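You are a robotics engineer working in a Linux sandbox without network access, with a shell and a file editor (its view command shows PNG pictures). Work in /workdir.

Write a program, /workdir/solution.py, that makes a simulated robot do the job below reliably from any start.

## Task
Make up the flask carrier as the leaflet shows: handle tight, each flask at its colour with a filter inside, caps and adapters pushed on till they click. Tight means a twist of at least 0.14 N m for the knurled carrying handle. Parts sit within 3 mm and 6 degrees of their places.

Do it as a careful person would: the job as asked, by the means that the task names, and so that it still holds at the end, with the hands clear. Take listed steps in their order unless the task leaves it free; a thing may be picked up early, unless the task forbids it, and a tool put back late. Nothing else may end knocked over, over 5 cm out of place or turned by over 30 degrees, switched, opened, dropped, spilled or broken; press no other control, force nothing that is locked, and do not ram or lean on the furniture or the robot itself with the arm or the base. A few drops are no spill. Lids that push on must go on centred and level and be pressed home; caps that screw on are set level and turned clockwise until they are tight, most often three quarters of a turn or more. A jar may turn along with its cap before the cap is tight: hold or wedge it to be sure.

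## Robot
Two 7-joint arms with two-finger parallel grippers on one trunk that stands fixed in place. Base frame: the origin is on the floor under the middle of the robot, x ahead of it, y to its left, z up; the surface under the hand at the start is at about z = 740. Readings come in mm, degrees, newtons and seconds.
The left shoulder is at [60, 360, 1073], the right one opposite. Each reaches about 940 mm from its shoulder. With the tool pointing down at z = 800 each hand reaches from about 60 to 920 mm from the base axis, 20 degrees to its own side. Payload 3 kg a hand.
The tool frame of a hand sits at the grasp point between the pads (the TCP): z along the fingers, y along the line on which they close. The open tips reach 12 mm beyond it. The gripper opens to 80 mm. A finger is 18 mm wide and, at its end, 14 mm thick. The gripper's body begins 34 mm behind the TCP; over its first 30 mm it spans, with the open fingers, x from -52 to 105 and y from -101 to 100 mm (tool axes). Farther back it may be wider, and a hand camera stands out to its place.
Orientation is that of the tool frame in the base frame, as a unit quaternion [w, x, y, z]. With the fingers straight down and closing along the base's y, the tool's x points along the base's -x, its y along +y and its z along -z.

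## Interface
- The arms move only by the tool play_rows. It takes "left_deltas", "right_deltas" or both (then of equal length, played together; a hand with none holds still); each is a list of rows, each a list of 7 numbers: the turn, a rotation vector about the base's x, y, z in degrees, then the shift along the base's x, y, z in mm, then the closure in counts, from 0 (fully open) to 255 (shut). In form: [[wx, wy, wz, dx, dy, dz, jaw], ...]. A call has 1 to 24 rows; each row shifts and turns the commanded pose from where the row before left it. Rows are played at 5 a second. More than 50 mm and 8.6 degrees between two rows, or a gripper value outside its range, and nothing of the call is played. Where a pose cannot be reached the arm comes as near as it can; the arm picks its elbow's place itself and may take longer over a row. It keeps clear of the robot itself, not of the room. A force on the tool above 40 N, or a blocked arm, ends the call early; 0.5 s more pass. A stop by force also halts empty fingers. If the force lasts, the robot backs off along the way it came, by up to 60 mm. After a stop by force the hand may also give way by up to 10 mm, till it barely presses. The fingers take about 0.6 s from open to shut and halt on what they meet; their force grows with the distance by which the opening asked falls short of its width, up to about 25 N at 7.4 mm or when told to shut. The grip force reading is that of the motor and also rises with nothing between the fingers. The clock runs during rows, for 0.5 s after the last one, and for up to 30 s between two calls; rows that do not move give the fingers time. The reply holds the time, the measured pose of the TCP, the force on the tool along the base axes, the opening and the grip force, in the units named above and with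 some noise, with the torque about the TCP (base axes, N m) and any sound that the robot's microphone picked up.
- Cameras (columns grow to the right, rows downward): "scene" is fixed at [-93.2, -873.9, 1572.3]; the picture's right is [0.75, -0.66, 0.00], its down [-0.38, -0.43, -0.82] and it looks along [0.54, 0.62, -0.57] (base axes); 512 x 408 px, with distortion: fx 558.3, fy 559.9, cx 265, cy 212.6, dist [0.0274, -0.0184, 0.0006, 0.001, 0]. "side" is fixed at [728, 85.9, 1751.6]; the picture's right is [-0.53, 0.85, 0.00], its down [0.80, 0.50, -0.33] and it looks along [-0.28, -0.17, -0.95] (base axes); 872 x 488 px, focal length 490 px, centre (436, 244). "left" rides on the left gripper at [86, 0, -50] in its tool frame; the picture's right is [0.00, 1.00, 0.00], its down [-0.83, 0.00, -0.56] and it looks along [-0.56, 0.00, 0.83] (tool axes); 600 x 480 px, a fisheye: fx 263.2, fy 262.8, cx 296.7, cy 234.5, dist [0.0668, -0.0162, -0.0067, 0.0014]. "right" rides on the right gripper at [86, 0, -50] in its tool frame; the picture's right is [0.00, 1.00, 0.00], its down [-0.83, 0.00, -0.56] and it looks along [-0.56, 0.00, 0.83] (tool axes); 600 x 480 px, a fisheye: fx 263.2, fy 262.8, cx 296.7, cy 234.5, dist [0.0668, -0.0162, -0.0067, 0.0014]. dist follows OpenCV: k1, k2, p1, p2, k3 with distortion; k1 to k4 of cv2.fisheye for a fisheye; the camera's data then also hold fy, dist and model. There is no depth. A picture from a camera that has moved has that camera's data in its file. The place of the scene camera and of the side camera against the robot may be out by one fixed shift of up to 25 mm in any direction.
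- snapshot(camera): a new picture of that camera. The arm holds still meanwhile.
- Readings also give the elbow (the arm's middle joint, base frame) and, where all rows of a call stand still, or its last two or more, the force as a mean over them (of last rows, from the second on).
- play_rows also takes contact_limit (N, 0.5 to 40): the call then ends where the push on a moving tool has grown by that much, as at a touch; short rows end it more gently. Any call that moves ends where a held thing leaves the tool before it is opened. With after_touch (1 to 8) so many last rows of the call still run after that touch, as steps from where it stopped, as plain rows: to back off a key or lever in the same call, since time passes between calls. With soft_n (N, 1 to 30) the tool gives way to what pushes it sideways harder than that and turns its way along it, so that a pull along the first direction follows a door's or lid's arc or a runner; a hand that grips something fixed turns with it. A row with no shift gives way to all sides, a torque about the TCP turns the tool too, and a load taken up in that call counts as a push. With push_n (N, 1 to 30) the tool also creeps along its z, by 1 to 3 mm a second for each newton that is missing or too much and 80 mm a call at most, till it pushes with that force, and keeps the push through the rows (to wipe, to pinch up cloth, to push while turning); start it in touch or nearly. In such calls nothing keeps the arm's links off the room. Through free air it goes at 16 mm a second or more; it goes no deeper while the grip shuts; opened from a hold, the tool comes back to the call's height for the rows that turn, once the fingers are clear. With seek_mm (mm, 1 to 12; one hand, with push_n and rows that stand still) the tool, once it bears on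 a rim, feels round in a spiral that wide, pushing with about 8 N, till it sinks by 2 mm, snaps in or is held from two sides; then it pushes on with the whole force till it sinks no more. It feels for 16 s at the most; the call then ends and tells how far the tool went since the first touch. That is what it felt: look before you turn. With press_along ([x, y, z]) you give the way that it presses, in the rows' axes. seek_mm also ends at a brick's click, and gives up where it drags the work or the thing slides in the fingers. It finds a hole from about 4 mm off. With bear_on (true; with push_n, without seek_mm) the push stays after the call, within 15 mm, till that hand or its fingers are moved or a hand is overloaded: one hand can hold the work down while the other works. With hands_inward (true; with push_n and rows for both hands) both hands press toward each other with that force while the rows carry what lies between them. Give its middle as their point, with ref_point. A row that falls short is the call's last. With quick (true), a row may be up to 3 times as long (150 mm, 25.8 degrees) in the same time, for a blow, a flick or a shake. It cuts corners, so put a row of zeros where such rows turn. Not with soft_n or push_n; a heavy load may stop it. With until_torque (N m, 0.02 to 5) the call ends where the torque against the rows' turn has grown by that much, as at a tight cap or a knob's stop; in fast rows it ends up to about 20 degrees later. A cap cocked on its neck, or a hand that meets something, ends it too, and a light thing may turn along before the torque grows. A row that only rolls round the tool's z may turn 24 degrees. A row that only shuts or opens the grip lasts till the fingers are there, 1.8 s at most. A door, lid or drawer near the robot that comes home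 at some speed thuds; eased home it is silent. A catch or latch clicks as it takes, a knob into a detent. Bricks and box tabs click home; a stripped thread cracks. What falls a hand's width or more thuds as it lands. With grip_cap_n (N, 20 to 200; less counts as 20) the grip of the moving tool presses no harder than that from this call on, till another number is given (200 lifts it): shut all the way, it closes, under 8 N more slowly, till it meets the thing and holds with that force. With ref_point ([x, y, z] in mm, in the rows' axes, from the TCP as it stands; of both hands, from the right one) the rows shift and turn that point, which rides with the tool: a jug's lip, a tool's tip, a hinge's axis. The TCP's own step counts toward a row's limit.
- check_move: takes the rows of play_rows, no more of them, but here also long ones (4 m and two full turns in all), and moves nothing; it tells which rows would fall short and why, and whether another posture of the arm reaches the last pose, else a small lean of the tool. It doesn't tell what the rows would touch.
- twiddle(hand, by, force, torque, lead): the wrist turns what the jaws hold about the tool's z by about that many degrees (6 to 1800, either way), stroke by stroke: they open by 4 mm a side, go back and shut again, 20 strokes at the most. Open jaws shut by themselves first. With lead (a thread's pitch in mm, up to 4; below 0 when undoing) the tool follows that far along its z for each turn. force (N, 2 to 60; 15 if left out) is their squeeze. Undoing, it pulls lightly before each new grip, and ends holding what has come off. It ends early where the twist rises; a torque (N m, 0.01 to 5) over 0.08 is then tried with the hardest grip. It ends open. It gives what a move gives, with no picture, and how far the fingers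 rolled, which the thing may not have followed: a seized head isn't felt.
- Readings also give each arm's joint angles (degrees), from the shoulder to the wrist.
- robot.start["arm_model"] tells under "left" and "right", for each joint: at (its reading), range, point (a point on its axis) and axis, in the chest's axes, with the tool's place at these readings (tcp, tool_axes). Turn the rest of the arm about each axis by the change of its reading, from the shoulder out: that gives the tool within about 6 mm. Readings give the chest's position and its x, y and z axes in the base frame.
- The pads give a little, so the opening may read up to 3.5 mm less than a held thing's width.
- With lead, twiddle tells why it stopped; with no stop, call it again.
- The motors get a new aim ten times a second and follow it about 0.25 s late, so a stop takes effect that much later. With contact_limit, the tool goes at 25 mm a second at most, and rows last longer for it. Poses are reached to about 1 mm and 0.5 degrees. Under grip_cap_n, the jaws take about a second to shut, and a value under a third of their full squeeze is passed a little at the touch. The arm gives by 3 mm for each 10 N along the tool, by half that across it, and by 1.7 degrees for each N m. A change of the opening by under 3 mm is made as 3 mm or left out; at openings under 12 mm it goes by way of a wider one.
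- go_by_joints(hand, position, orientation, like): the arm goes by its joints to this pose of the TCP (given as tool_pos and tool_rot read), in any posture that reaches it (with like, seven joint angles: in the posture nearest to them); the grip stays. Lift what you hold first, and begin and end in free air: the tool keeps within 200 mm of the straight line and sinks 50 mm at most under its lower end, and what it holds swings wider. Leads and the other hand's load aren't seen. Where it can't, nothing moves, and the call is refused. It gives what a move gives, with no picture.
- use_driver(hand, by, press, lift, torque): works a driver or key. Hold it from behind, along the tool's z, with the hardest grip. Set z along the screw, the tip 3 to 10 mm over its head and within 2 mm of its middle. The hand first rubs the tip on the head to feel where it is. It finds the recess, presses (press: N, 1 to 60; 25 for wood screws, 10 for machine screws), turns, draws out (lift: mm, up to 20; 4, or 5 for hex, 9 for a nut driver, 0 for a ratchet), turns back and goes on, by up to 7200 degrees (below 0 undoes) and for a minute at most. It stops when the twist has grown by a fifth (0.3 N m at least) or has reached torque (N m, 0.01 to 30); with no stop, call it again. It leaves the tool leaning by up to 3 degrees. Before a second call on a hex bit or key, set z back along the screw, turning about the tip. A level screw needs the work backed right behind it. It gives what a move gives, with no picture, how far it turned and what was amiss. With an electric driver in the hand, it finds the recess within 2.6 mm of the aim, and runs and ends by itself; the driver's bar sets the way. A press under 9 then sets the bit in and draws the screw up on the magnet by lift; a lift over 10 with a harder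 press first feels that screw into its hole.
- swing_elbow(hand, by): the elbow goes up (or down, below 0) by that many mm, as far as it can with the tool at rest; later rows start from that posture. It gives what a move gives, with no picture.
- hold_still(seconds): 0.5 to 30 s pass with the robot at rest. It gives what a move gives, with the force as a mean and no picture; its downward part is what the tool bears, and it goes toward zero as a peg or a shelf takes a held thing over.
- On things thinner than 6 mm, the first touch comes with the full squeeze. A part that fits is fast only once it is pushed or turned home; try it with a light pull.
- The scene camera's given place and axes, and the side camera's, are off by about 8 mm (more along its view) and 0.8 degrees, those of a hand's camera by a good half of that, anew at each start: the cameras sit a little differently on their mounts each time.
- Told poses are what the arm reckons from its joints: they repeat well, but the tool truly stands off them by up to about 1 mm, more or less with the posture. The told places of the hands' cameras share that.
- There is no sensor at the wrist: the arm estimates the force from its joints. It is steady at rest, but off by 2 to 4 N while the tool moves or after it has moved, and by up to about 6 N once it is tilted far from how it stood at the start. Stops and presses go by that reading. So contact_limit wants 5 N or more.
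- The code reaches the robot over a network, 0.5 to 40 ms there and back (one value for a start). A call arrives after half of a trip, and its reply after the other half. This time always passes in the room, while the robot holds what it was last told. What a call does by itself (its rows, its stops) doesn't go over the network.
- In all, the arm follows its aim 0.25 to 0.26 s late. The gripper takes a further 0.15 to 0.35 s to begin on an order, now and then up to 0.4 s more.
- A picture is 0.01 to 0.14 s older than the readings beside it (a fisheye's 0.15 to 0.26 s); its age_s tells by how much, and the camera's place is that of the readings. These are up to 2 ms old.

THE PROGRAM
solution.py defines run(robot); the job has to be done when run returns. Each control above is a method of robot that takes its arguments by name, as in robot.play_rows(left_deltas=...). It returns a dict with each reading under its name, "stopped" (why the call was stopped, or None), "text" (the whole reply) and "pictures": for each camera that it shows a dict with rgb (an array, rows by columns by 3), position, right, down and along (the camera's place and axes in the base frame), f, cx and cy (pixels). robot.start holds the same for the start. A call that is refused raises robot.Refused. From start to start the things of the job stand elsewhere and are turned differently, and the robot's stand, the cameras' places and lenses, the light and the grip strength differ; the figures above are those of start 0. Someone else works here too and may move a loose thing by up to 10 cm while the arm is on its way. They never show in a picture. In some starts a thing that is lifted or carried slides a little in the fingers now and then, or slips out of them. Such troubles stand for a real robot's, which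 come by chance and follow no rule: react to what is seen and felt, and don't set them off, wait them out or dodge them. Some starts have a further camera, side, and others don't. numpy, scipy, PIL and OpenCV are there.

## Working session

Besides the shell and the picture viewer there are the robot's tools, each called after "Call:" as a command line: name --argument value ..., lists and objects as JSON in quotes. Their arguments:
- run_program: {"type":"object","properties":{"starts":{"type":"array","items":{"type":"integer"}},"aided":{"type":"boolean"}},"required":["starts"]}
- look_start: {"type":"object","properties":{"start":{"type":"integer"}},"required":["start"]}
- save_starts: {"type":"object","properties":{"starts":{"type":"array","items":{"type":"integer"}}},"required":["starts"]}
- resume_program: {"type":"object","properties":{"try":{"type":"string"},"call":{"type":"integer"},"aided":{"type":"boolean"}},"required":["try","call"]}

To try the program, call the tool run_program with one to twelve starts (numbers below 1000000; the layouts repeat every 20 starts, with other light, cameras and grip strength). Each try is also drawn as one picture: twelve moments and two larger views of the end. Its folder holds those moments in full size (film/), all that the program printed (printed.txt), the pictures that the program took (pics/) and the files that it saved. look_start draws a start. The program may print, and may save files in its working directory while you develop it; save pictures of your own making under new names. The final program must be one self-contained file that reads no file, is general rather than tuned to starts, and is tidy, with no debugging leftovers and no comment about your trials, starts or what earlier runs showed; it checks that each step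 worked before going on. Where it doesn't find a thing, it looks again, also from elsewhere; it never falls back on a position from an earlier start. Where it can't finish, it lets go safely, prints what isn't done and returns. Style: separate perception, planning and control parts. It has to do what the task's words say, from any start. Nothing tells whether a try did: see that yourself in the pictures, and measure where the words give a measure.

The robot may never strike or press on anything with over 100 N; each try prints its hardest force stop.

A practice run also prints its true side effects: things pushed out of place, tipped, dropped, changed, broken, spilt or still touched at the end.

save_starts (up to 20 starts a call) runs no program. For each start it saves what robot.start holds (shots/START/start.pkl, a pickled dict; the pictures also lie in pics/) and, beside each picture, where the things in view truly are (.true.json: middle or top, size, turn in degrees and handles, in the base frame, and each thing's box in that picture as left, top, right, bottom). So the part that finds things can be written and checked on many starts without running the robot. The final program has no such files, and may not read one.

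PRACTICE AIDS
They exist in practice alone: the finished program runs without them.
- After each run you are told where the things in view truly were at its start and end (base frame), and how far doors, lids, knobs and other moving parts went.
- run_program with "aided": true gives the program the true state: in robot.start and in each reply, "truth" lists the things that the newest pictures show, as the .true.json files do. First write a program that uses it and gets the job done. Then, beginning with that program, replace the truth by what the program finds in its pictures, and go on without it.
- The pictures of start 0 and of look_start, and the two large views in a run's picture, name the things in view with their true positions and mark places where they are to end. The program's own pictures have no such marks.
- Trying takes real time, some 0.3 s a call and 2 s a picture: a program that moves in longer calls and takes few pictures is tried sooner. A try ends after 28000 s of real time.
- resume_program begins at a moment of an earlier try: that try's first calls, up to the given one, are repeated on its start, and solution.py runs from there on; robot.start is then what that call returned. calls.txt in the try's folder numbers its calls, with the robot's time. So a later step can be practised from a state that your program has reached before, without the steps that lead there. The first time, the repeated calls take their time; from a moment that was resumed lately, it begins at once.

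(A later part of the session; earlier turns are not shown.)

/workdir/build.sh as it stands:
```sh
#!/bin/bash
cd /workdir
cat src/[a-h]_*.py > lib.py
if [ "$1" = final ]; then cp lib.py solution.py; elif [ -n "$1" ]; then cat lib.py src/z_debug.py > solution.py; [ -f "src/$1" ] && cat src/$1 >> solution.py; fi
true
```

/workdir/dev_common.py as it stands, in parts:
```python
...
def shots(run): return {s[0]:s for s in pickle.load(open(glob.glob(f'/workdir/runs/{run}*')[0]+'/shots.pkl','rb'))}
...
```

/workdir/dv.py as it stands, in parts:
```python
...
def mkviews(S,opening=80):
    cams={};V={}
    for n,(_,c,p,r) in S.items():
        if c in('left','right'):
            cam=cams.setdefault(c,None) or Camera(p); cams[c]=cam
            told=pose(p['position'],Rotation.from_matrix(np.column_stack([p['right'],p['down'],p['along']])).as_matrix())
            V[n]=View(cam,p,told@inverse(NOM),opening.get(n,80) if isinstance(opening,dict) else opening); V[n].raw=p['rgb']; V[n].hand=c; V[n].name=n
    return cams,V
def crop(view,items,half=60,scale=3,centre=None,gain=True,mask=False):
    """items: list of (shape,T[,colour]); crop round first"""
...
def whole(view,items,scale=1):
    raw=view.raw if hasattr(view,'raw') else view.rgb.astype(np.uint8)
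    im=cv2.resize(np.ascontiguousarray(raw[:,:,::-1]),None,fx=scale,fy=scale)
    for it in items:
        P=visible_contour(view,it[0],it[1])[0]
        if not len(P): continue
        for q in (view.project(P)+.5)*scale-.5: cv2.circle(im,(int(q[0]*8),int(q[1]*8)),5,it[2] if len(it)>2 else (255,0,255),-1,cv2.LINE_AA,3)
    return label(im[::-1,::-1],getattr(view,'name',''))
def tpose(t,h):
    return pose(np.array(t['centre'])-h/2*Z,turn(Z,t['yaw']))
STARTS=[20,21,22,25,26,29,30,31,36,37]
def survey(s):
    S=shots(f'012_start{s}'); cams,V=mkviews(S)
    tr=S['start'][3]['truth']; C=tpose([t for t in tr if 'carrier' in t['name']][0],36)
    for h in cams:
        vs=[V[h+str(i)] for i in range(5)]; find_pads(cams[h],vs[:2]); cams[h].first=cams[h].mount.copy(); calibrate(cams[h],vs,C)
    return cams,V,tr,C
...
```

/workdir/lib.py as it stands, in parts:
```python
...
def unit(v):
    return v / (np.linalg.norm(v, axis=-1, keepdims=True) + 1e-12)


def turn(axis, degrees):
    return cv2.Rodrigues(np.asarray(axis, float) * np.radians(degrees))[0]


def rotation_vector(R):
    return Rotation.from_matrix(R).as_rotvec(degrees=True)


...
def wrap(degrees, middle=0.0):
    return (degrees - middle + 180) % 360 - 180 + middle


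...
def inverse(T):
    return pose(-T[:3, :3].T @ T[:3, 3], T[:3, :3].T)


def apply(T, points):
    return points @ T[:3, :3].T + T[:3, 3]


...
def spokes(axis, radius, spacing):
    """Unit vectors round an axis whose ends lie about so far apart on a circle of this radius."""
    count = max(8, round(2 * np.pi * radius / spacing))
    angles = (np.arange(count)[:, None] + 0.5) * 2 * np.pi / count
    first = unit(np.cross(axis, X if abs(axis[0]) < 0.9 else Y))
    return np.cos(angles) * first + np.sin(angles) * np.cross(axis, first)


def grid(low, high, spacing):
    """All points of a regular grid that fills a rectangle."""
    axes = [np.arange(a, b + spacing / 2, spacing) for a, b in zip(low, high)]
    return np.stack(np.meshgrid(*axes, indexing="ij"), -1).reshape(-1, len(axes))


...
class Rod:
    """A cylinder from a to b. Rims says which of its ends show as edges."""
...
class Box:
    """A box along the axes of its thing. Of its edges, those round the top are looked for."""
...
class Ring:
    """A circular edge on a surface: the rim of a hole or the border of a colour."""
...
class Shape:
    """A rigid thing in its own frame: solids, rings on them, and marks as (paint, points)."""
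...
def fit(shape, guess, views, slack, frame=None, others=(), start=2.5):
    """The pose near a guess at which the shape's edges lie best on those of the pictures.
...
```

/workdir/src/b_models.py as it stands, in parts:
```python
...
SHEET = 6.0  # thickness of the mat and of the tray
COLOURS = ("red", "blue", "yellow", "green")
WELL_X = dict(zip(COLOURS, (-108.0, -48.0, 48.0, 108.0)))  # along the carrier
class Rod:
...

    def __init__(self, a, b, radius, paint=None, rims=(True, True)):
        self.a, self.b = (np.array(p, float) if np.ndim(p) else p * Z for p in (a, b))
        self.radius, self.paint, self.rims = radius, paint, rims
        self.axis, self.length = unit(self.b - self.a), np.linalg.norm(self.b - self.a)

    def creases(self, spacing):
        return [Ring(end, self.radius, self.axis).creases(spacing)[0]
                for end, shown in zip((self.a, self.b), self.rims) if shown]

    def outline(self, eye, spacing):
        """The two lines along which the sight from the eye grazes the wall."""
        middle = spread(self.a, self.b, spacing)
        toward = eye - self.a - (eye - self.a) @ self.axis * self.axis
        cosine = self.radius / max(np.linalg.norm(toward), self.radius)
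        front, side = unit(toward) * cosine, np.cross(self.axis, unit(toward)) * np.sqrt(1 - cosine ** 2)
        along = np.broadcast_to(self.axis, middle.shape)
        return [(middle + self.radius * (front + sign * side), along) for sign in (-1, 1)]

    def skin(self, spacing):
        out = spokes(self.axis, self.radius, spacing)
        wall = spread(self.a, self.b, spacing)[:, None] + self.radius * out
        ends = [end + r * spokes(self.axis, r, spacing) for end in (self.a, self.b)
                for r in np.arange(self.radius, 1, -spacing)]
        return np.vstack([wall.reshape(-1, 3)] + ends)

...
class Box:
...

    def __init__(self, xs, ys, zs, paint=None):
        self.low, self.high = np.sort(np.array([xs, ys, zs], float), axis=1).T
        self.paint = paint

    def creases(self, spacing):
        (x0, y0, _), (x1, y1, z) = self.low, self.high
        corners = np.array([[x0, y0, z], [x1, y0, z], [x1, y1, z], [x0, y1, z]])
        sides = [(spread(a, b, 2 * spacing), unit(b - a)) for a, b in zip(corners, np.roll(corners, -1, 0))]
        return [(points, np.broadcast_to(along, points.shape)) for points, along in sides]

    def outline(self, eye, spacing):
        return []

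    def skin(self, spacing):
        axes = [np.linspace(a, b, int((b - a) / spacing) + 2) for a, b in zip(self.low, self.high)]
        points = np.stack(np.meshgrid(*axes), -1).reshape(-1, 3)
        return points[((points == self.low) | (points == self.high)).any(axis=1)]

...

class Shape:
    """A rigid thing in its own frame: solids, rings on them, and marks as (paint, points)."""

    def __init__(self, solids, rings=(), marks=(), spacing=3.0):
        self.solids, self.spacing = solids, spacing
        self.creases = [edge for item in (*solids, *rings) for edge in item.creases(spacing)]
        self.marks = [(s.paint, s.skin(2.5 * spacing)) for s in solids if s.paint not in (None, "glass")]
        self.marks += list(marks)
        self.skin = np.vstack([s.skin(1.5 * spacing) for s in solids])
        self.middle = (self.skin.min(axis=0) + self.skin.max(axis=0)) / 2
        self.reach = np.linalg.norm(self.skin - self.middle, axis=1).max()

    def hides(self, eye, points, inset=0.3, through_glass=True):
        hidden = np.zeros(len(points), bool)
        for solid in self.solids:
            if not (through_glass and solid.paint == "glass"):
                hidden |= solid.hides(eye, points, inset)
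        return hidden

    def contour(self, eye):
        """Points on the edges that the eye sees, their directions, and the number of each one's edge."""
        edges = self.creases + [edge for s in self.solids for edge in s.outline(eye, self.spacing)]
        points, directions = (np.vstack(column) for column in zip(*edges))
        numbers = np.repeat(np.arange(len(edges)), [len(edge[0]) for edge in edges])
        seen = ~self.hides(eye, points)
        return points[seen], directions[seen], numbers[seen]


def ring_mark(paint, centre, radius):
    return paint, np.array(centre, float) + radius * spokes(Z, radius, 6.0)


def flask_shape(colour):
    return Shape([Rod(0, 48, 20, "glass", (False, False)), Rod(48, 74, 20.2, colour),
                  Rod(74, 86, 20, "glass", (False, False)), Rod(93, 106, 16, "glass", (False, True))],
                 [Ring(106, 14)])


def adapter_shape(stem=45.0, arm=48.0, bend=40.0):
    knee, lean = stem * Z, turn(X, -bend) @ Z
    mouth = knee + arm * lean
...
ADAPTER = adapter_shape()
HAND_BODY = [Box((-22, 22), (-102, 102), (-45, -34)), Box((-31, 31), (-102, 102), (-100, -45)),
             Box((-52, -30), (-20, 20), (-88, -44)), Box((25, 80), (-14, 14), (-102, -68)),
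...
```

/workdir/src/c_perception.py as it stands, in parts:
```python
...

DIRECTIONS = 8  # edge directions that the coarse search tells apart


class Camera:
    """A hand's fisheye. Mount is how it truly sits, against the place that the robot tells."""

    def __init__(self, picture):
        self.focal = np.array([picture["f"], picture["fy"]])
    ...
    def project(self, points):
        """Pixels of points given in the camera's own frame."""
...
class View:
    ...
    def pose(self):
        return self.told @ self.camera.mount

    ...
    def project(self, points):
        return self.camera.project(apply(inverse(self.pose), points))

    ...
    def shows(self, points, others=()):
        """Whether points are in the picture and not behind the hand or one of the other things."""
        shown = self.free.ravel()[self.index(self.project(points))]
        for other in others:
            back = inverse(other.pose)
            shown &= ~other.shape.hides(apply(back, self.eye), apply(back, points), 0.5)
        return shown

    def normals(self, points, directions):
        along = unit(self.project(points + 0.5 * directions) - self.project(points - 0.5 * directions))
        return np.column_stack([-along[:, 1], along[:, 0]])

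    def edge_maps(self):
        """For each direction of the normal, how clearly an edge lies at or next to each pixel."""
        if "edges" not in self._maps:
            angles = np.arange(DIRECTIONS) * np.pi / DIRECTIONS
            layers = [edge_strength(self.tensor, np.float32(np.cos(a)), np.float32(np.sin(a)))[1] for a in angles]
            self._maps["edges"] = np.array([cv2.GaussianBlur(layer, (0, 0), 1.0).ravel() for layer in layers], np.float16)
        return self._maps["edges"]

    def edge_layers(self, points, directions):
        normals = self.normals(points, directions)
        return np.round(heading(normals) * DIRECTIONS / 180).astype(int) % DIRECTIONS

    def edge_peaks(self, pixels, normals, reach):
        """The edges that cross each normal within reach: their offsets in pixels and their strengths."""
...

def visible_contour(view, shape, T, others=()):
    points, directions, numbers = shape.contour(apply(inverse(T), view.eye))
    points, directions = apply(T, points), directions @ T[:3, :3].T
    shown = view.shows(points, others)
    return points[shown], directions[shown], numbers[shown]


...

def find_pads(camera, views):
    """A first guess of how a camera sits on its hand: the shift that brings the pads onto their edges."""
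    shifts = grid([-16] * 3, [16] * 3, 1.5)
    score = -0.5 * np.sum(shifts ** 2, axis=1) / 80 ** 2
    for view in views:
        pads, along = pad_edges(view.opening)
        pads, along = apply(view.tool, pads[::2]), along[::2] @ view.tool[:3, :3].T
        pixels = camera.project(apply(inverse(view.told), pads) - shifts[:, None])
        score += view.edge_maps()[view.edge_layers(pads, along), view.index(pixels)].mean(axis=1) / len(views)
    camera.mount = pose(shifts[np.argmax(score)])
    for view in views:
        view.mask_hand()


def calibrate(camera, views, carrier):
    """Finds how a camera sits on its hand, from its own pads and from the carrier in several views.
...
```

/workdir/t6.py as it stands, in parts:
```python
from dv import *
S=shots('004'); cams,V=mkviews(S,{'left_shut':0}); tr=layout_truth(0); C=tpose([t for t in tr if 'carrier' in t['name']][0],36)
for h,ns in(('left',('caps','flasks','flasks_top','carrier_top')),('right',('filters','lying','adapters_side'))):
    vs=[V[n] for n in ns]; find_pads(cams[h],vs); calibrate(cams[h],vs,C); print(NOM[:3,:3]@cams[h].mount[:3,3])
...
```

View /workdir/v/a.png

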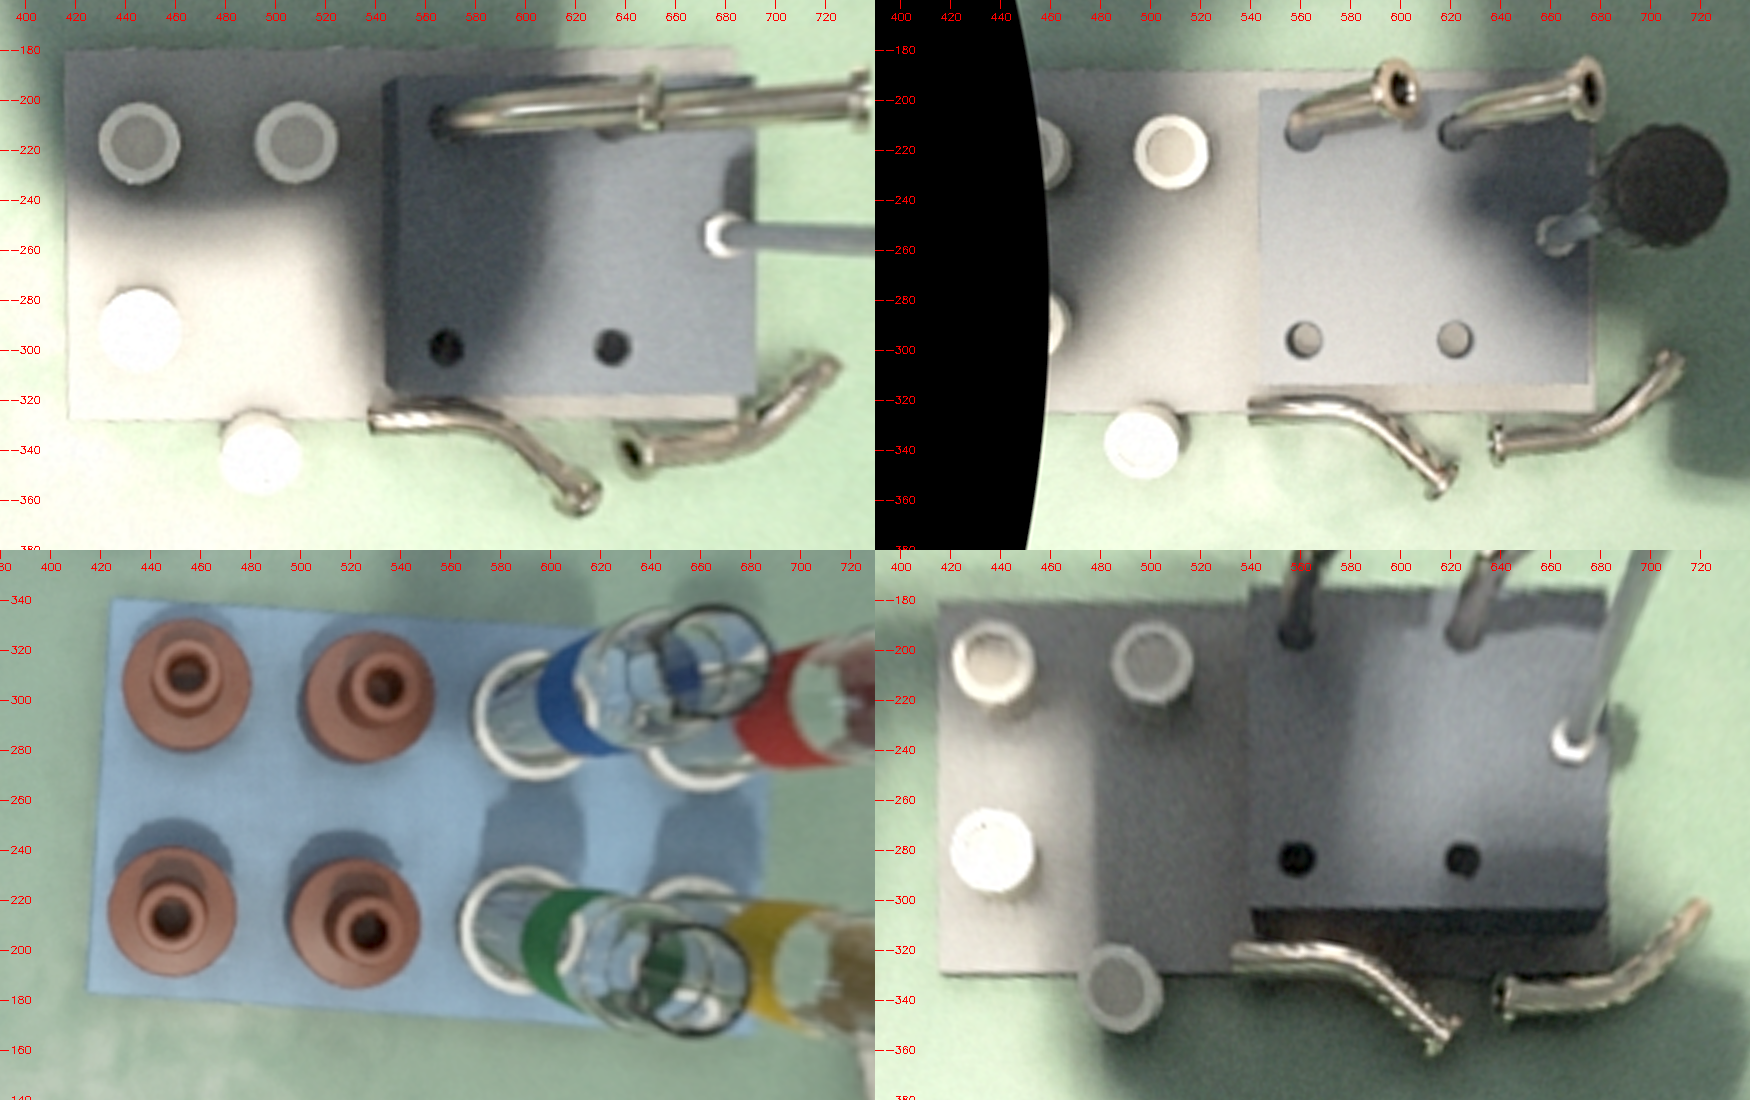

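```bash
cd /workdir; cat > t5b.py <<'EOF'
from dv import *
class O: 
    def __init__(s,shape,pose): s.shape,s.pose=shape,pose
def score(sh,T,vs,others=(),sig=.8):
    tot=[]
    for v in vs:
        P,D,_=visible_contour(v,sh,T,others)
        if len(P)<8: continue
        off,st=v.edge_peaks(v.project(P),v.normals(P,D),3); tot.append((st*np.exp(-.5*(off/sig)**2)).max(1))
    return np.concatenate(tot).mean() if tot else 0
def opt(mk,q,d,slack,steps=(2,1,.5,.25)):
    q=np.array(q,float)
    for step in steps:
        sh=mk(q)
        for e in d: e[0]=fit(sh,e[0],e[1],slack,others=e[2],start=2)
        f=lambda q:np.mean([score(sh,T,vs,o,.8+step/2) for sh in [mk(q)] for T,vs,o in d])
        best=f(q)
        for i in range(len(q)):
            for sg in(1,-1):
                for _ in range(4):
                    r=q.copy(); r[i]+=sg*step; b=f(r)
                    if b>best: best,q=b,r
                    else: break
    print(q.round(2).tolist(),round(best,3)); return mk(q)
d=[];ad=[]
for s in (20,21,22,26,29,30,31,36,37):
    cams,V,tr,C=survey(s); t=[t for t in tr if 'handle' in t['name']][0]
    R=turn(Z,t['yaw']+90); T=pose(np.array([*t['centre'][:2],740])-R@X*112,R)
    d.append([T,[V['right'+str(i)] for i in(2,3,4)],()]); ad.append([t for t in tr if 'adapter' in t['name']])
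mk=lambda q:Shape([Box((-q[0],q[0]),(-q[1],q[1]),(0,6)),Box((q[2],q[3]),(-q[4],q[4]),(6,q[5]))],[Ring((x,y,q[5]),q[8]) for x in q[6:8] for y in(-42,42)])
tray=opt(mk,[134,75,-9,129,60,26,11,73,7],d,[.7,.7,.01,.01,.01,.5])
def mka(q):
    stem,arm,bend,cut,r,fr,ft=q; knee,lean=stem*Z,turn(X,-bend)@Z; mouth=knee+arm*lean
    return Shape([Rod(0,knee-cut*Z,r,'steel',(True,False)),Rod(knee-cut*Z,knee+cut*lean,r,'steel',(False,False)),Rod(knee+cut*lean,mouth-ft*lean,r,'steel',(False,False)),Rod(mouth-ft*lean,mouth,fr,'steel')],spacing=2.5)
q0=[47,48.5,45,7,6,10.5,3]; A=mka(q0); e=[]
for (T,vs,_),ts in zip(d,ad):
    for t in ts:
        if t['tilt']<8:
            R=turn(Z,t['yaw'])@turn(X,-t['tilt']); e.append([pose(np.array(t['centre'])-R@A.middle,R),vs,[O(tray,T)]])
S=shots('004'); cams,V=mkviews(S,{'left_shut':0}); tr=layout_truth(0); C=tpose([t for t in tr if 'carrier' in t['name']][0],36)
vs=[V[n] for n in('filters','lying','adapters_side')]; find_pads(cams['right'],vs); calibrate(cams['right'],vs,C)
e2=[[e[i][0],vs[1:],e[i][2]] for i in(0,1)]
R=np.column_stack([Z,-Y,X]); e2.append([pose((537,-325,752),R),[vs[1]]+d[0][1],()])
R=turn(Z,3)@np.column_stack([-Z,-Y,-X]); R=turn(Z,45)@R; e2.append([pose((714,-308,746),R),[vs[1]]+d[0][1],()])
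T0=[x[0] for x in e]
A=opt(mka,q0,e2*2+e[:10],[3,3,3,4,4,4],(1,.5,.5,.25)); print(np.ptp(A.skin,axis=0),A.middle)
for x,T in zip(e[:10],T0): print(inverse(x[2][0].pose)[:3]@x[0][:,3],rotation_vector(x[0][:3,:3]@T[:3,:3].T))
ims=[crop(v,[(A,x[0])],half=55,scale=3.7) for x in e2 for v in x[1][:2]]
cv2.imwrite('v/a.png',mosaic(ims,4))
EOF
time python3 t5b.py
```

```text
[133.0, 73.5, -6.75, 127.0, 60.0, 25.75, 10.75, 72.5, 7.0] 0.555
[47.0, 48.5, 44.75, 9.0, 6.0, 9.25, 3.25] 0.398
[18.4 46.3 88. ] [ 0.  17.4 44. ]
[ 8.2 44.   7.3] [3.7 1.8 5.2]
[70.4 41.2  7.8] [-1.1  2.7 -0.7]
[69.1 42.6  8.8] [1.3 3.5 2. ]
[  7.5 -43.9  10.1] [-2.9  2.8 -2.1]
[  6.6 -41.8   9.2] [-0.5  4.  -0.3]
[73.6 39.6  5.6] [-4.3 -0.6 -5.6]
[11.5 44.2  6.5] [2.5 0.9 4. ]
[71.8 42.7  7.2] [1.3 1.8 3.6]
[ 9.3 43.5  8.1] [3.  1.1 3.6]
[  7.5 -42.8   9.2] [-0.6  2.8  0.2]
real	0m16.048s
user	0m15.684s
sys	0m0.567s
```

View /workdir/v/a.png

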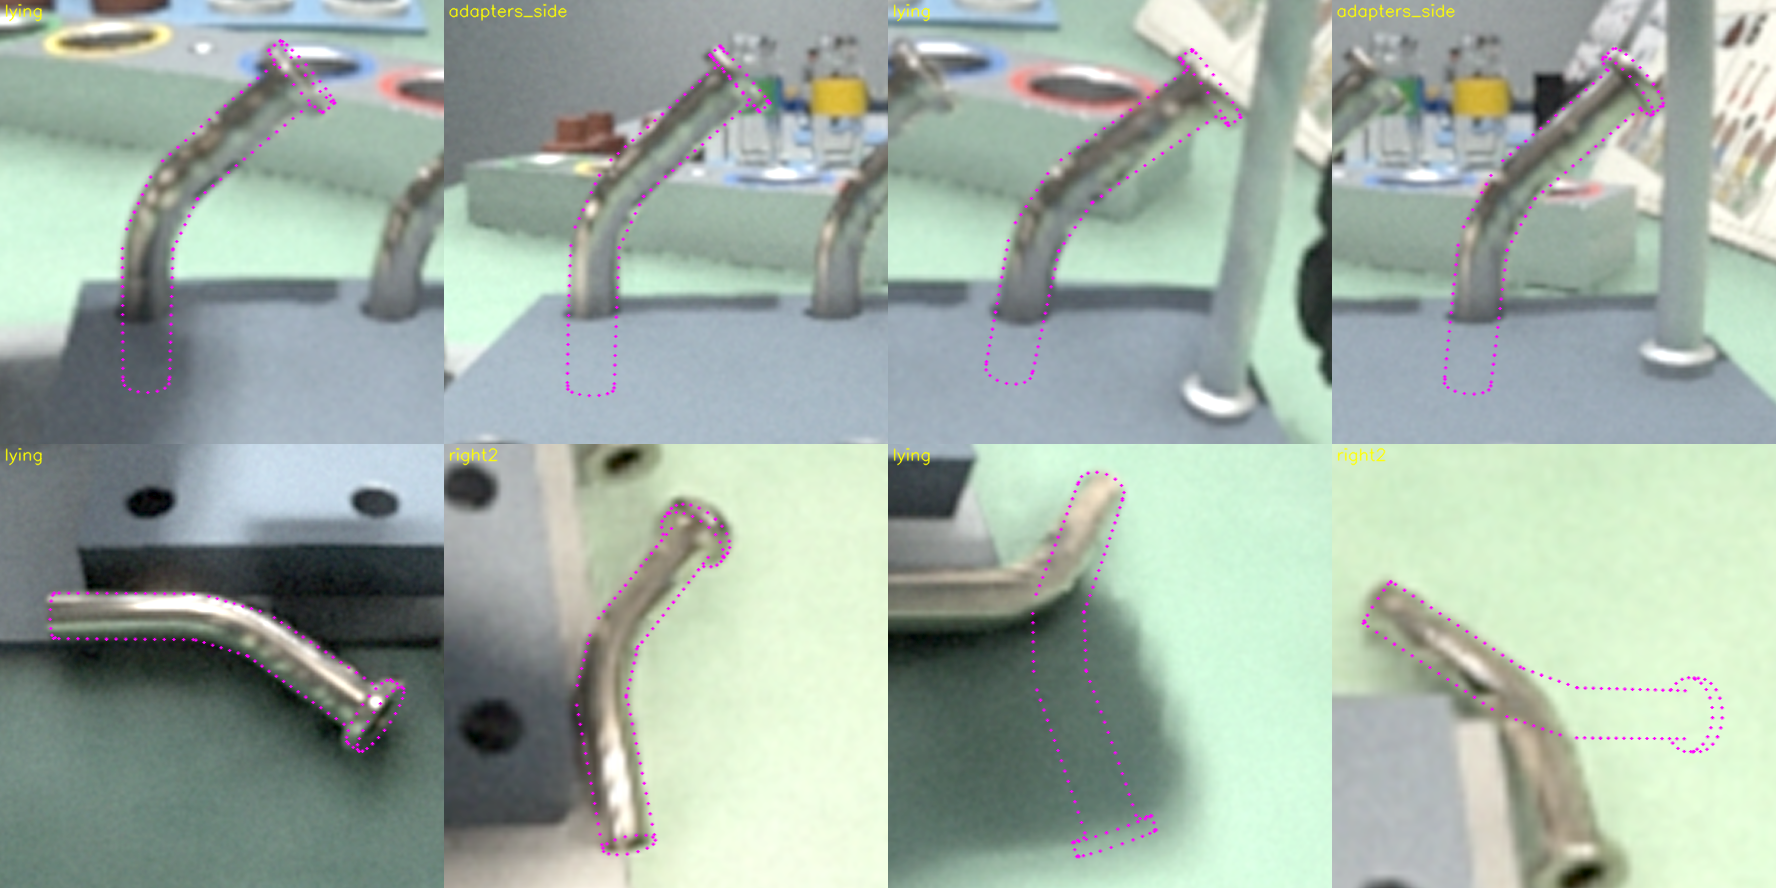

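```bash
cd /workdir; python3 - <<'EOF'
p='src/b_models.py'; s=open(p).read()
i=s.index('class Shape:'); j=s.index('HAND_BODY =')
s=s[:i]+'''class Shape:
    """A rigid thing in its own frame: solids, rings on them, and marks of colour as (paint, points)."""

    def __init__(self, solids, rings=(), marks=(), spacing=3.0):
        self.solids, self.marks, self.spacing = solids, marks, spacing
        self.creases = [edge for item in (*solids, *rings) for edge in item.creases(spacing)]
        self.skin = np.vstack([s.skin(1.5 * spacing) for s in solids])
        self.middle = (self.skin.min(axis=0) + self.skin.max(axis=0)) / 2
        self.reach = np.linalg.norm(self.skin - self.middle, axis=1).max()

    def hides(self, eye, points, inset=0.3, through_glass=True):
        hidden = np.zeros(len(points), bool)
        for solid in self.solids:
            if not (through_glass and solid.finish == "glass"):
                hidden |= solid.hides(eye, points, inset)
        return hidden

    def contour(self, eye, streaks=False):
        """Points on the edges that the eye sees, their directions, and the number of each one's edge.

        Streaks adds the lines of light and dark that run along polished tubes.
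        """
        edges = self.creases + [edge for s in self.solids for edge in s.outline(eye, self.spacing, streaks)]
        points, directions = (np.vstack(column) for column in zip(*edges))
        numbers = np.repeat(np.arange(len(edges)), [len(edge[0]) for edge in edges])
        seen = ~self.hides(eye, points)
        return points[seen], directions[seen], numbers[seen]


def band(paint, radius, heights, x=0.0):
    """A mark of colour: circles of one radius at some heights."""
    return paint, np.vstack([(x, 0, z) + radius * spokes(Z, radius, 10.0) for z in heights])


def flask_shape(colour):
    return Shape([Rod(0, 48, 19.8, "glass", (False, False)), Rod(48, 73, 20),
                  Rod(73, 86, 19.8, "glass", (False, False)), Rod(93, 106, 15.5, "glass", (False, True))],
                 [Ring(106, 14)], [band(colour, 20, (54, 60, 66))])


def adapter_shape(stem=47.0, arm=48.5, bend=45.0, rounding=9.0):
    knee, lean = stem * Z, turn(X, -bend) @ Z
    path = [0 * Z, knee - rounding * Z, knee + rounding * lean, knee + (arm - 3.2) * lean]
    tube = [Rod(a, b, 6, "polished", (i == 0, False)) for i, (a, b) in enumerate(zip(path, path[1:]))]
    return Shape(tube + [Rod(path[-1], knee + arm * lean, 9.7)], spacing=2.5)


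CARRIER = Shape([Box((-142, 142), (-33.2, 33.2), (0, 36))],
                [Ring((x, 0, 36.3), r) for x in WELL_X.values() for r in (21.5, 26.5)] + [Ring(36, 5.2)],
                [band("pale " + colour, 24.5, [36.3], x) for colour, x in WELL_X.items()], spacing=4.0)
ADAPTER_HOLES = [np.array((x, y, SHEET)) for x in (11.0, 73.0) for y in (-42.0, 42.0)]  # their floors, on the tray
HANDLE_HOLE = np.array((112.0, 0.0, 12.0))
TRAY = Shape([Box((-133, 133), (-73.5, 73.5), (0, SHEET)), Box((-7, 127), (-60, 60), (SHEET, 26))],
             [Ring(hole + 20 * Z, 7) for hole in ADAPTER_HOLES], spacing=3.5)
MAT = Shape([Box((-134, 134), (-79, 79), (0, SHEET))],
            marks=[("mat", grid((-120, -70, SHEET), (120, 70, SHEET), 35.0))], spacing=4.0)
HANDLE = Shape([Rod(0, 14, 4), Rod(14, 18, 8), Rod(18, 122, 4.7, None, (False, False)), Rod(122, 143.5, 14.5)],
               marks=[band("black", 14.5, (127, 138)), band("black", 8, [143.5])])
FLASKS = {colour: flask_shape(colour) for colour in COLOURS}
FILTER = Shape([Rod(0, 7.5, 13, None, (False, False)), Rod(7.5, 15, 15)], [Ring(15, 11)],
               [band("white", 13, [15]), band("white", 13, [7.5])], spacing=2.5)
CAP = Shape([Rod(0, 26.5, 23.6), Rod(26.5, 45.3, 11.6)], [Ring(45.3, 6.8)],
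            [band("brown", 23.6, (8, 20)), band("brown", 18, [26.5]), band("brown", 11.6, [37])])
ADAPTER = adapter_shape()
'''+s[j:]
s=s.replace("def __init__(self, a, b, radius, paint=None, rims=(True, True)):","def __init__(self, a, b, radius, finish=None, rims=(True, True)):").replace("self.radius, self.paint, self.rims = radius, paint, rims","self.radius, self.finish, self.rims = radius, finish, rims")
s=s.replace("    def __init__(self, xs, ys, zs, paint=None):","    finish = None\n\n    def __init__(self, xs, ys, zs):").replace("        self.paint = paint\n","")
s=s.replace("def outline(self, eye, spacing):","def outline(self, eye, spacing, streaks):")
s=s.replace('''        return [(middle + self.radius * (front + sign * side), along) for sign in (-1, 1)]''','''        lines = [front - side, front + side]
        if streaks and self.finish == "polished":
            lines += [unit(unit(toward) + across * side) for across in (-0.6, 0, 0.6)]
        return [(middle + self.radius * line, along) for line in lines]''')
open(p,'w').write(s)

p='src/c_perception.py'; s=open(p).read()
s=s.replace('''that the coarse search tells apart
''','''that the coarse search tells apart
PAINTS = {  # hue, how far it may stray, and the saturation from doubtful to sure
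    "red": (2, 12, 0.40, 0.55), "blue": (216, 16, 0.42, 0.56), "yellow": (49, 14, 0.35, 0.55),
    "green": (138, 25, 0.33, 0.46), "brown": (12, 14, 0.18, 0.32), "mat": (208, 14, 0.12, 0.24),
    "pale red": (3, 18, 0.08, 0.22), "pale blue": (217, 16, 0.08, 0.20), "pale yellow": (51, 16, 0.08, 0.20),
    "pale green": (130, 32, 0.05, 0.15), "white": (0, 360, 0.26, 0.15), "black": (0, 360, 2.0, 1.0)}
''')
s=s.replace('''    def edge_layers(''','''    def paint_map(self, paint):
        """How well (0 to 1) each pixel matches a paint."""
        if paint not in self._maps:
            hue, saturation, value = cv2.split(cv2.cvtColor(self.rgb, cv2.COLOR_RGB2HSV))
            middle, stray, doubtful, sure = PAINTS[paint]
            match = np.clip(2 * (1.25 - np.abs(wrap(hue - middle)) / stray), 0, 1)
            match *= np.clip((saturation - doubtful) / (sure - doubtful), 0, 1)
            if paint == "black":
                match *= np.clip(3 - 4.5 * value / np.median(value[self.free]), 0, 1)
            self._maps[paint] = match.ravel().astype(np.float16)
        return self._maps[paint]

    def edge_layers(''')
s=s.replace('''def visible_contour(view, shape, T, others=()):
    points, directions, numbers = shape.contour(apply(inverse(T), view.eye))''','''def visible_contour(view, shape, T, others=(), streaks=False):
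    points, directions, numbers = shape.contour(apply(inverse(T), view.eye), streaks)''')
s=s.replace('''def find_pads(''','''def facing_marks(view, shape, T):
    """The shape's marks of colour, with only the points that face the camera."""
    eye = apply(inverse(T), view.eye)
    return [(paint, apply(T, points[~shape.hides(eye, points, 0.05)])) for paint, points in shape.marks]


def likeness(edge, colour):
    return edge * (0.25 + 0.75 * colour)


def quality(shape, T, views, others=()):
    """How well (0 to 1) the pictures show the shape at this pose, and the greatest share of it that one shows."""
    edges, colours, shares = [np.zeros(4)], [], [0.0]
    for view in views:
        points, directions, _ = visible_contour(view, shape, T, others)
        if len(points) < 8:
            continue
        shares.append(len(points) / len(shape.contour(apply(inverse(T), view.eye))[0]))
        pixel = max(1.2, 0.8 * view.camera.focal[0] / np.linalg.norm(points.mean(axis=0) - view.eye))
        offsets, strengths = view.edge_peaks(view.project(points), view.normals(points, directions), int(2 * pixel) + 1)
        edges.append((strengths * np.exp(-0.5 * (offsets / pixel) ** 2)).max(axis=1))
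        for paint, spots in facing_marks(view, shape, T):
            colours.extend(view.paint_map(paint)[view.index(view.project(spots[view.shows(spots, others)]))])
    return likeness(np.concatenate(edges).mean(), np.mean(colours, dtype=float) if colours else 1.0), max(shares)


def scan(shape, R, places, views, probes):
    """A rough quality for the shape turned by R with its middle at each of some places that lie close together."""
    centre = places.mean(axis=0)
    T, moves = pose(centre - R @ shape.middle, R), (places - centre)[:, None]
    sums, counts = np.zeros((2, len(places))), np.zeros((2, len(places)))
    for view in views:
        points, directions, _ = shape.contour(apply(inverse(T), view.eye), streaks=True)
        chosen = np.linspace(0, len(points) - 1, probes).astype(int)
        points, directions = apply(T, points[chosen]), directions[chosen] @ R.T
        index = view.index(view.project(points + moves))
        samples = [(0, view.edge_maps()[view.edge_layers(points, directions), index], index)]
        for paint, spots in facing_marks(view, shape, T):
            index = view.index(view.project(spots[::max(1, 3 * len(spots) // probes)] + moves))
            samples.append((1, view.paint_map(paint)[index], index))
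        for row, values, index in samples:
            free = view.free.ravel()[index]
            sums[row] += (values * free).sum(axis=1, dtype=np.float32)
            counts[row] += free.sum(axis=1)
    return likeness(sums[0] / (counts[0] + 0.3 * probes), sums[1] / (counts[1] + 0.1) if shape.marks else 1.0)


def candidates(shape, turns, spots, views, ground, most):
    """The likeliest poses of a shape that rests, turned in one of the given ways, over one of the spots."""
    if not len(spots):
        return []
    places = np.column_stack([spots, ground(spots)])
    tile_of = np.unique((spots - spots.min(axis=0)) // 130, axis=0, return_inverse=True)[1]
    found = []
    for tile, R in itertools.product(np.unique(tile_of), turns):
        here = places[tile_of == tile] - Z * ((shape.skin - shape.middle) @ R[2]).min()
        if len(here) > 150:
            here = here[np.argsort(-scan(shape, R, here, views, 14))[:max(100, len(here) // 12)]]
        scores = scan(shape, R, here, views, 60)
        found += [(scores[i], here[i], R) for i in np.argsort(-scores)[:40]]
    kept = []
    for _, place, R in sorted(found, key=lambda entry: -entry[0])[:1500]:
        T = pose(place - R @ shape.middle, R)
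        ends = apply(T, shape.skin[[0, -1]])
        if all(np.linalg.norm(ends - other, axis=1).max() > 14 for _, other in kept):
            kept.append((T, ends))
            if len(kept) == most:
                break
    return [T for T, _ in kept]


def find_pads(''')
open(p,'w').write(s)
EOF
./build.sh
cat > t8.py <<'EOF'
from dv import *
class O: 
    def __init__(s,shape,pose): s.shape,s.pose=shape,pose
flat=lambda sp:np.full(len(sp),740.)
def best(shape,turns,spots,vs,ground,most,slack,others=()):
    t0=time.time(); c=candidates(shape,turns,spots,vs,ground,most); t1=time.time()
    r=[(quality(shape,T,vs,others)[0],T) for T in [fit(shape,T,vs,slack,others=others,start=3.5) for T in c]]
    r.sort(key=lambda e:-e[0]); k=[]
    for q,T in r:
        if all(np.linalg.norm(apply(T,shape.middle)-apply(U,shape.middle))>20 for _,U in k): k.append((q,T))
    return k,f'{t1-t0:.1f}+{time.time()-t1:.1f}s'
yaws=lambda step,lo=0,hi=360:[turn(Z,a) for a in np.arange(lo,hi,step)]
ims=[]
for s in STARTS[int(sys.argv[1]):int(sys.argv[2])]:
    cams,V,tr,C=survey(s); L=[V['left%d'%i] for i in(2,3,4)]; Rv=[V['right%d'%i] for i in(2,3,4)]
    def rep(tag,shape,res,key,n):
        k,tm=res; cs=np.array([t['centre'] for t in tr if key in t['name']] or [[0,0,0]])
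        print(s,tag,tm,' '.join(f'{q:.2f}({np.linalg.norm(cs-apply(T,shape.middle),axis=1).min():.0f})' for q,T in k[:n+2])); return [O(shape,T) for q,T in k[:n]]
    rep('carrier',CARRIER,best(CARRIER,yaws(4),grid((400,-150),(750,150),6),[V['right0']],flat,6,[8,8,.01,.01,.01,4]),'carrier',1)
    tray=rep('tray',TRAY,best(TRAY,yaws(2.5,-15,16),grid((400,-420),(750,-130),4),Rv,flat,6,[8,8,.01,.01,.01,4]),'xx',1)
    mat=rep('mat',MAT,best(MAT,yaws(2.5,-15,16),grid((400,130),(750,420),4),L,flat,6,[8,8,.01,.01,.01,4]),'xx',1)
    def ground(sp):
        z=flat(sp)
        for o in tray+mat:
            p=apply(inverse(o.pose),np.column_stack([sp,z]))
            for b in o.shape.solids[:1]: z[((p[:,:2]>b.low[:2])&(p[:,:2]<b.high[:2])).all(1)]=746
        return z
    caps=rep('cap',CAP,best(CAP,[np.eye(3)],grid((260,60),(900,450),3),L,ground,10,[4,4,3,6,6,.1]),'cap',4)
    fl=[]
    for c in COLOURS: fl+=rep(c,FLASKS[c],best(FLASKS[c],[np.eye(3)],grid((260,60),(900,450),3),L,ground,4,[4,4,3,.3,.3,.1]),c+'-',1)
    fi=rep('filter',FILTER,best(FILTER,[np.eye(3)],grid((280,-500),(880,-80),2.5),Rv,ground,14,[4,4,4,12,12,.1]),'filter',4)
    lying=[R@turn(Y,sd) for R in yaws(12) for sd in(90,-90)]
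    c=tray[0].pose[:2,3]
    ad=rep('lying',ADAPTER,best(ADAPTER,lying,grid(c-(80,130),c+(220,130),4),Rv,ground,12,[4,4,4,8,8,8],tray),'adapter',3)
    ims+=[whole(V['right2'],[(o.shape,o.pose) for o in tray+fi+ad]),whole(V['left2'],[(o.shape,o.pose) for o in mat+caps+fl])]
cv2.imwrite('v/a%s.png'%sys.argv[1],mosaic(ims,4))
EOF
(python3 t8.py 0 4 > /tmp/o1 &  python3 t8.py 4 8 > /tmp/o2; wait); cat /tmp/o1 /tmp/o2 | sort -k2,2 -s
```

```text
20 blue 0.3+0.1s 0.53(1) 0.14(66) 0.14(84)
21 blue 0.3+0.1s 0.48(1) 0.12(315)
22 blue 0.3+0.1s 0.43(1) 0.15(66) 0.14(84)
25 blue 0.3+0.1s 0.43(1) 0.14(84) 0.14(66)
26 blue 0.3+0.1s 0.49(1) 0.15(151) 0.13(108)
29 blue 0.3+0.1s 0.50(0) 0.17(84) 0.16(66)
30 blue 0.3+0.1s 0.52(1) 0.15(107) 0.15(162)
31 blue 0.3+0.1s 0.53(0) 0.14(323) 0.13(305)
20 cap 0.4+0.2s 0.56(1) 0.53(1) 0.52(1) 0.49(68) 0.11(141) 0.09(352)
21 cap 0.4+0.2s 0.50(2) 0.48(2) 0.47(3) 0.46(74)
22 cap 0.5+0.3s 0.56(1) 0.52(1) 0.48(1) 0.48(96) 0.23(26) 0.14(169)
25 cap 0.4+0.2s 0.51(0) 0.47(2) 0.43(68) 0.43(2) 0.12(143) 0.09(189)
26 cap 0.4+0.3s 0.52(1) 0.49(2) 0.46(1) 0.44(67) 0.12(252)
29 cap 0.4+0.2s 0.53(1) 0.50(1) 0.46(1) 0.45(82) 0.11(146) 0.11(158)
30 cap 0.4+0.2s 0.56(1) 0.51(1) 0.48(1) 0.46(124) 0.16(259) 0.13(287)
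31 cap 0.4+0.2s 0.44(1) 0.42(1) 0.38(84) 0.35(1) 0.12(253)
20 carrier 2.6+0.1s 0.80(2) 0.19(152)
21 carrier 2.5+0.1s 0.85(2) 0.21(51) 0.14(160)
22 carrier 2.4+0.1s 0.80(0) 0.13(192)
25 carrier 2.4+0.1s 0.77(1)
26 carrier 2.7+0.1s 0.77(0) 0.18(200) 0.14(181)
29 carrier 2.7+0.1s 0.85(1)
30 carrier 2.6+0.1s 0.84(0)
31 carrier 2.7+0.1s 0.85(1) 0.14(227)
20 filter 0.4+0.3s 0.70(2) 0.65(2) 0.50(1) 0.43(3) 0.25(182) 0.25(218)
21 filter 0.4+0.3s 0.69(2) 0.64(2) 0.61(3) 0.48(3) 0.27(169) 0.25(188)
22 filter 0.4+0.2s 0.69(1) 0.68(1) 0.68(1) 0.65(2) 0.29(266) 0.28(106)
25 filter 0.4+0.2s 0.64(2) 0.64(2) 0.59(1) 0.56(2) 0.39(211) 0.32(260)
26 filter 0.4+0.3s 0.61(2) 0.61(2) 0.58(3) 0.56(0) 0.29(209) 0.28(328)
29 filter 0.4+0.2s 0.71(2) 0.70(2) 0.65(2) 0.63(1) 0.37(379) 0.32(130)
30 filter 0.5+0.3s 0.72(1) 0.64(1) 0.63(2) 0.50(1) 0.41(366) 0.36(412)
31 filter 0.4+0.3s 0.65(2) 0.62(2) 0.61(3) 0.59(3) 0.37(388) 0.27(376)
20 green 0.3+0.1s 0.41(2) 0.15(84) 0.14(107)
21 green 0.3+0.1s 0.43(2) 0.14(83) 0.13(107)
22 green 0.3+0.1s 0.46(1) 0.15(106) 0.15(83)
25 green 0.3+0.1s 0.40(1) 0.15(84) 0.14(106)
26 green 0.3+0.1s 0.39(2) 0.15(83) 0.15(181)
29 green 0.3+0.1s 0.43(1) 0.16(107) 0.15(84)
30 green 0.3+0.1s 0.45(0) 0.17(83) 0.15(66)
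31 green 0.3+0.1s 0.44(1) 0.15(84) 0.15(66)
20 lying 3.6+0.3s 0.47(98) 0.46(2) 0.31(29)
21 lying 3.5+0.3s 0.50(128) 0.47(2) 0.38(6) 0.26(25)
22 lying 3.5+0.3s 0.46(111) 0.40(3) 0.39(62) 0.37(2)
25 lying 3.5+0.3s 0.33(62) 0.27(157) 0.25(121) 0.22(87) 0.21(106)
26 lying 3.8+0.4s 0.47(103) 0.34(3) 0.29(90) 0.25(87)
29 lying 3.8+0.4s 0.42(9) 0.32(58) 0.30(15)
30 lying 3.7+0.3s 0.42(129) 0.27(145)
31 lying 3.6+0.3s 0.42(3) 0.40(7) 0.40(82)
20 mat 1.0+0.1s 0.35(960) 0.31(935) 0.26(921)
21 mat 1.0+0.1s 0.36(938) 0.32(912) 0.31(925)
22 mat 1.0+0.1s 0.38(1003) 0.32(974) 0.28(986)
25 mat 1.0+0.1s 0.36(1032) 0.29(1004)
26 mat 1.1+0.1s 0.40(934) 0.31(900) 0.28(968)
29 mat 1.0+0.1s 0.35(958) 0.28(930) 0.24(978)
30 mat 1.1+0.1s 0.44(919) 0.30(897) 0.27(945)
31 mat 0.9+0.1s 0.46(937) 0.37(902) 0.36(922)
20 red 0.3+0.1s 0.33(1) 0.15(66) 0.14(107)
21 red 0.3+0.1s 0.35(1) 0.14(66) 0.14(107)
22 red 0.3+0.1s 0.43(1) 0.15(66) 0.14(84)
25 red 0.3+0.1s 0.31(1) 0.15(66) 0.14(106)
26 red 0.3+0.1s 0.46(1) 0.15(304) 0.15(152)
29 red 0.3+0.1s 0.42(1) 0.17(107) 0.15(66)
30 red 0.3+0.1s 0.48(1) 0.17(161) 0.15(127)
31 red 0.3+0.1s 0.41(1) 0.15(154) 0.15(123)
20 tray 0.8+0.1s 0.59(966) 0.36(932) 0.34(1002)
21 tray 0.8+0.1s 0.64(997) 0.40(965) 0.33(1033)
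22 tray 0.8+0.1s 0.65(1040) 0.38(1003)
25 tray 0.8+0.1s 0.51(1014) 0.34(976) 0.32(1055)
26 tray 0.8+0.1s 0.59(997) 0.36(964)
29 tray 0.8+0.1s 0.62(963) 0.35(931)
30 tray 0.9+0.2s 0.57(900) 0.32(890)
31 tray 0.8+0.1s 0.60(1000) 0.32(1035) 0.30(968)
20 yellow 0.3+0.1s 0.42(0) 0.15(107) 0.14(84)
21 yellow 0.3+0.1s 0.40(1) 0.14(106) 0.14(65)
22 yellow 0.3+0.1s 0.44(1) 0.15(83) 0.15(106)
25 yellow 0.3+0.1s 0.36(1) 0.15(108) 0.14(66)
26 yellow 0.3+0.1s 0.42(2) 0.15(106) 0.15(132)
29 yellow 0.3+0.1s 0.41(0) 0.17(66) 0.16(84)
30 yellow 0.3+0.1s 0.45(1) 0.17(106) 0.15(128)
31 yellow 0.3+0.1s 0.42(1) 0.15(107) 0.14(66)
```

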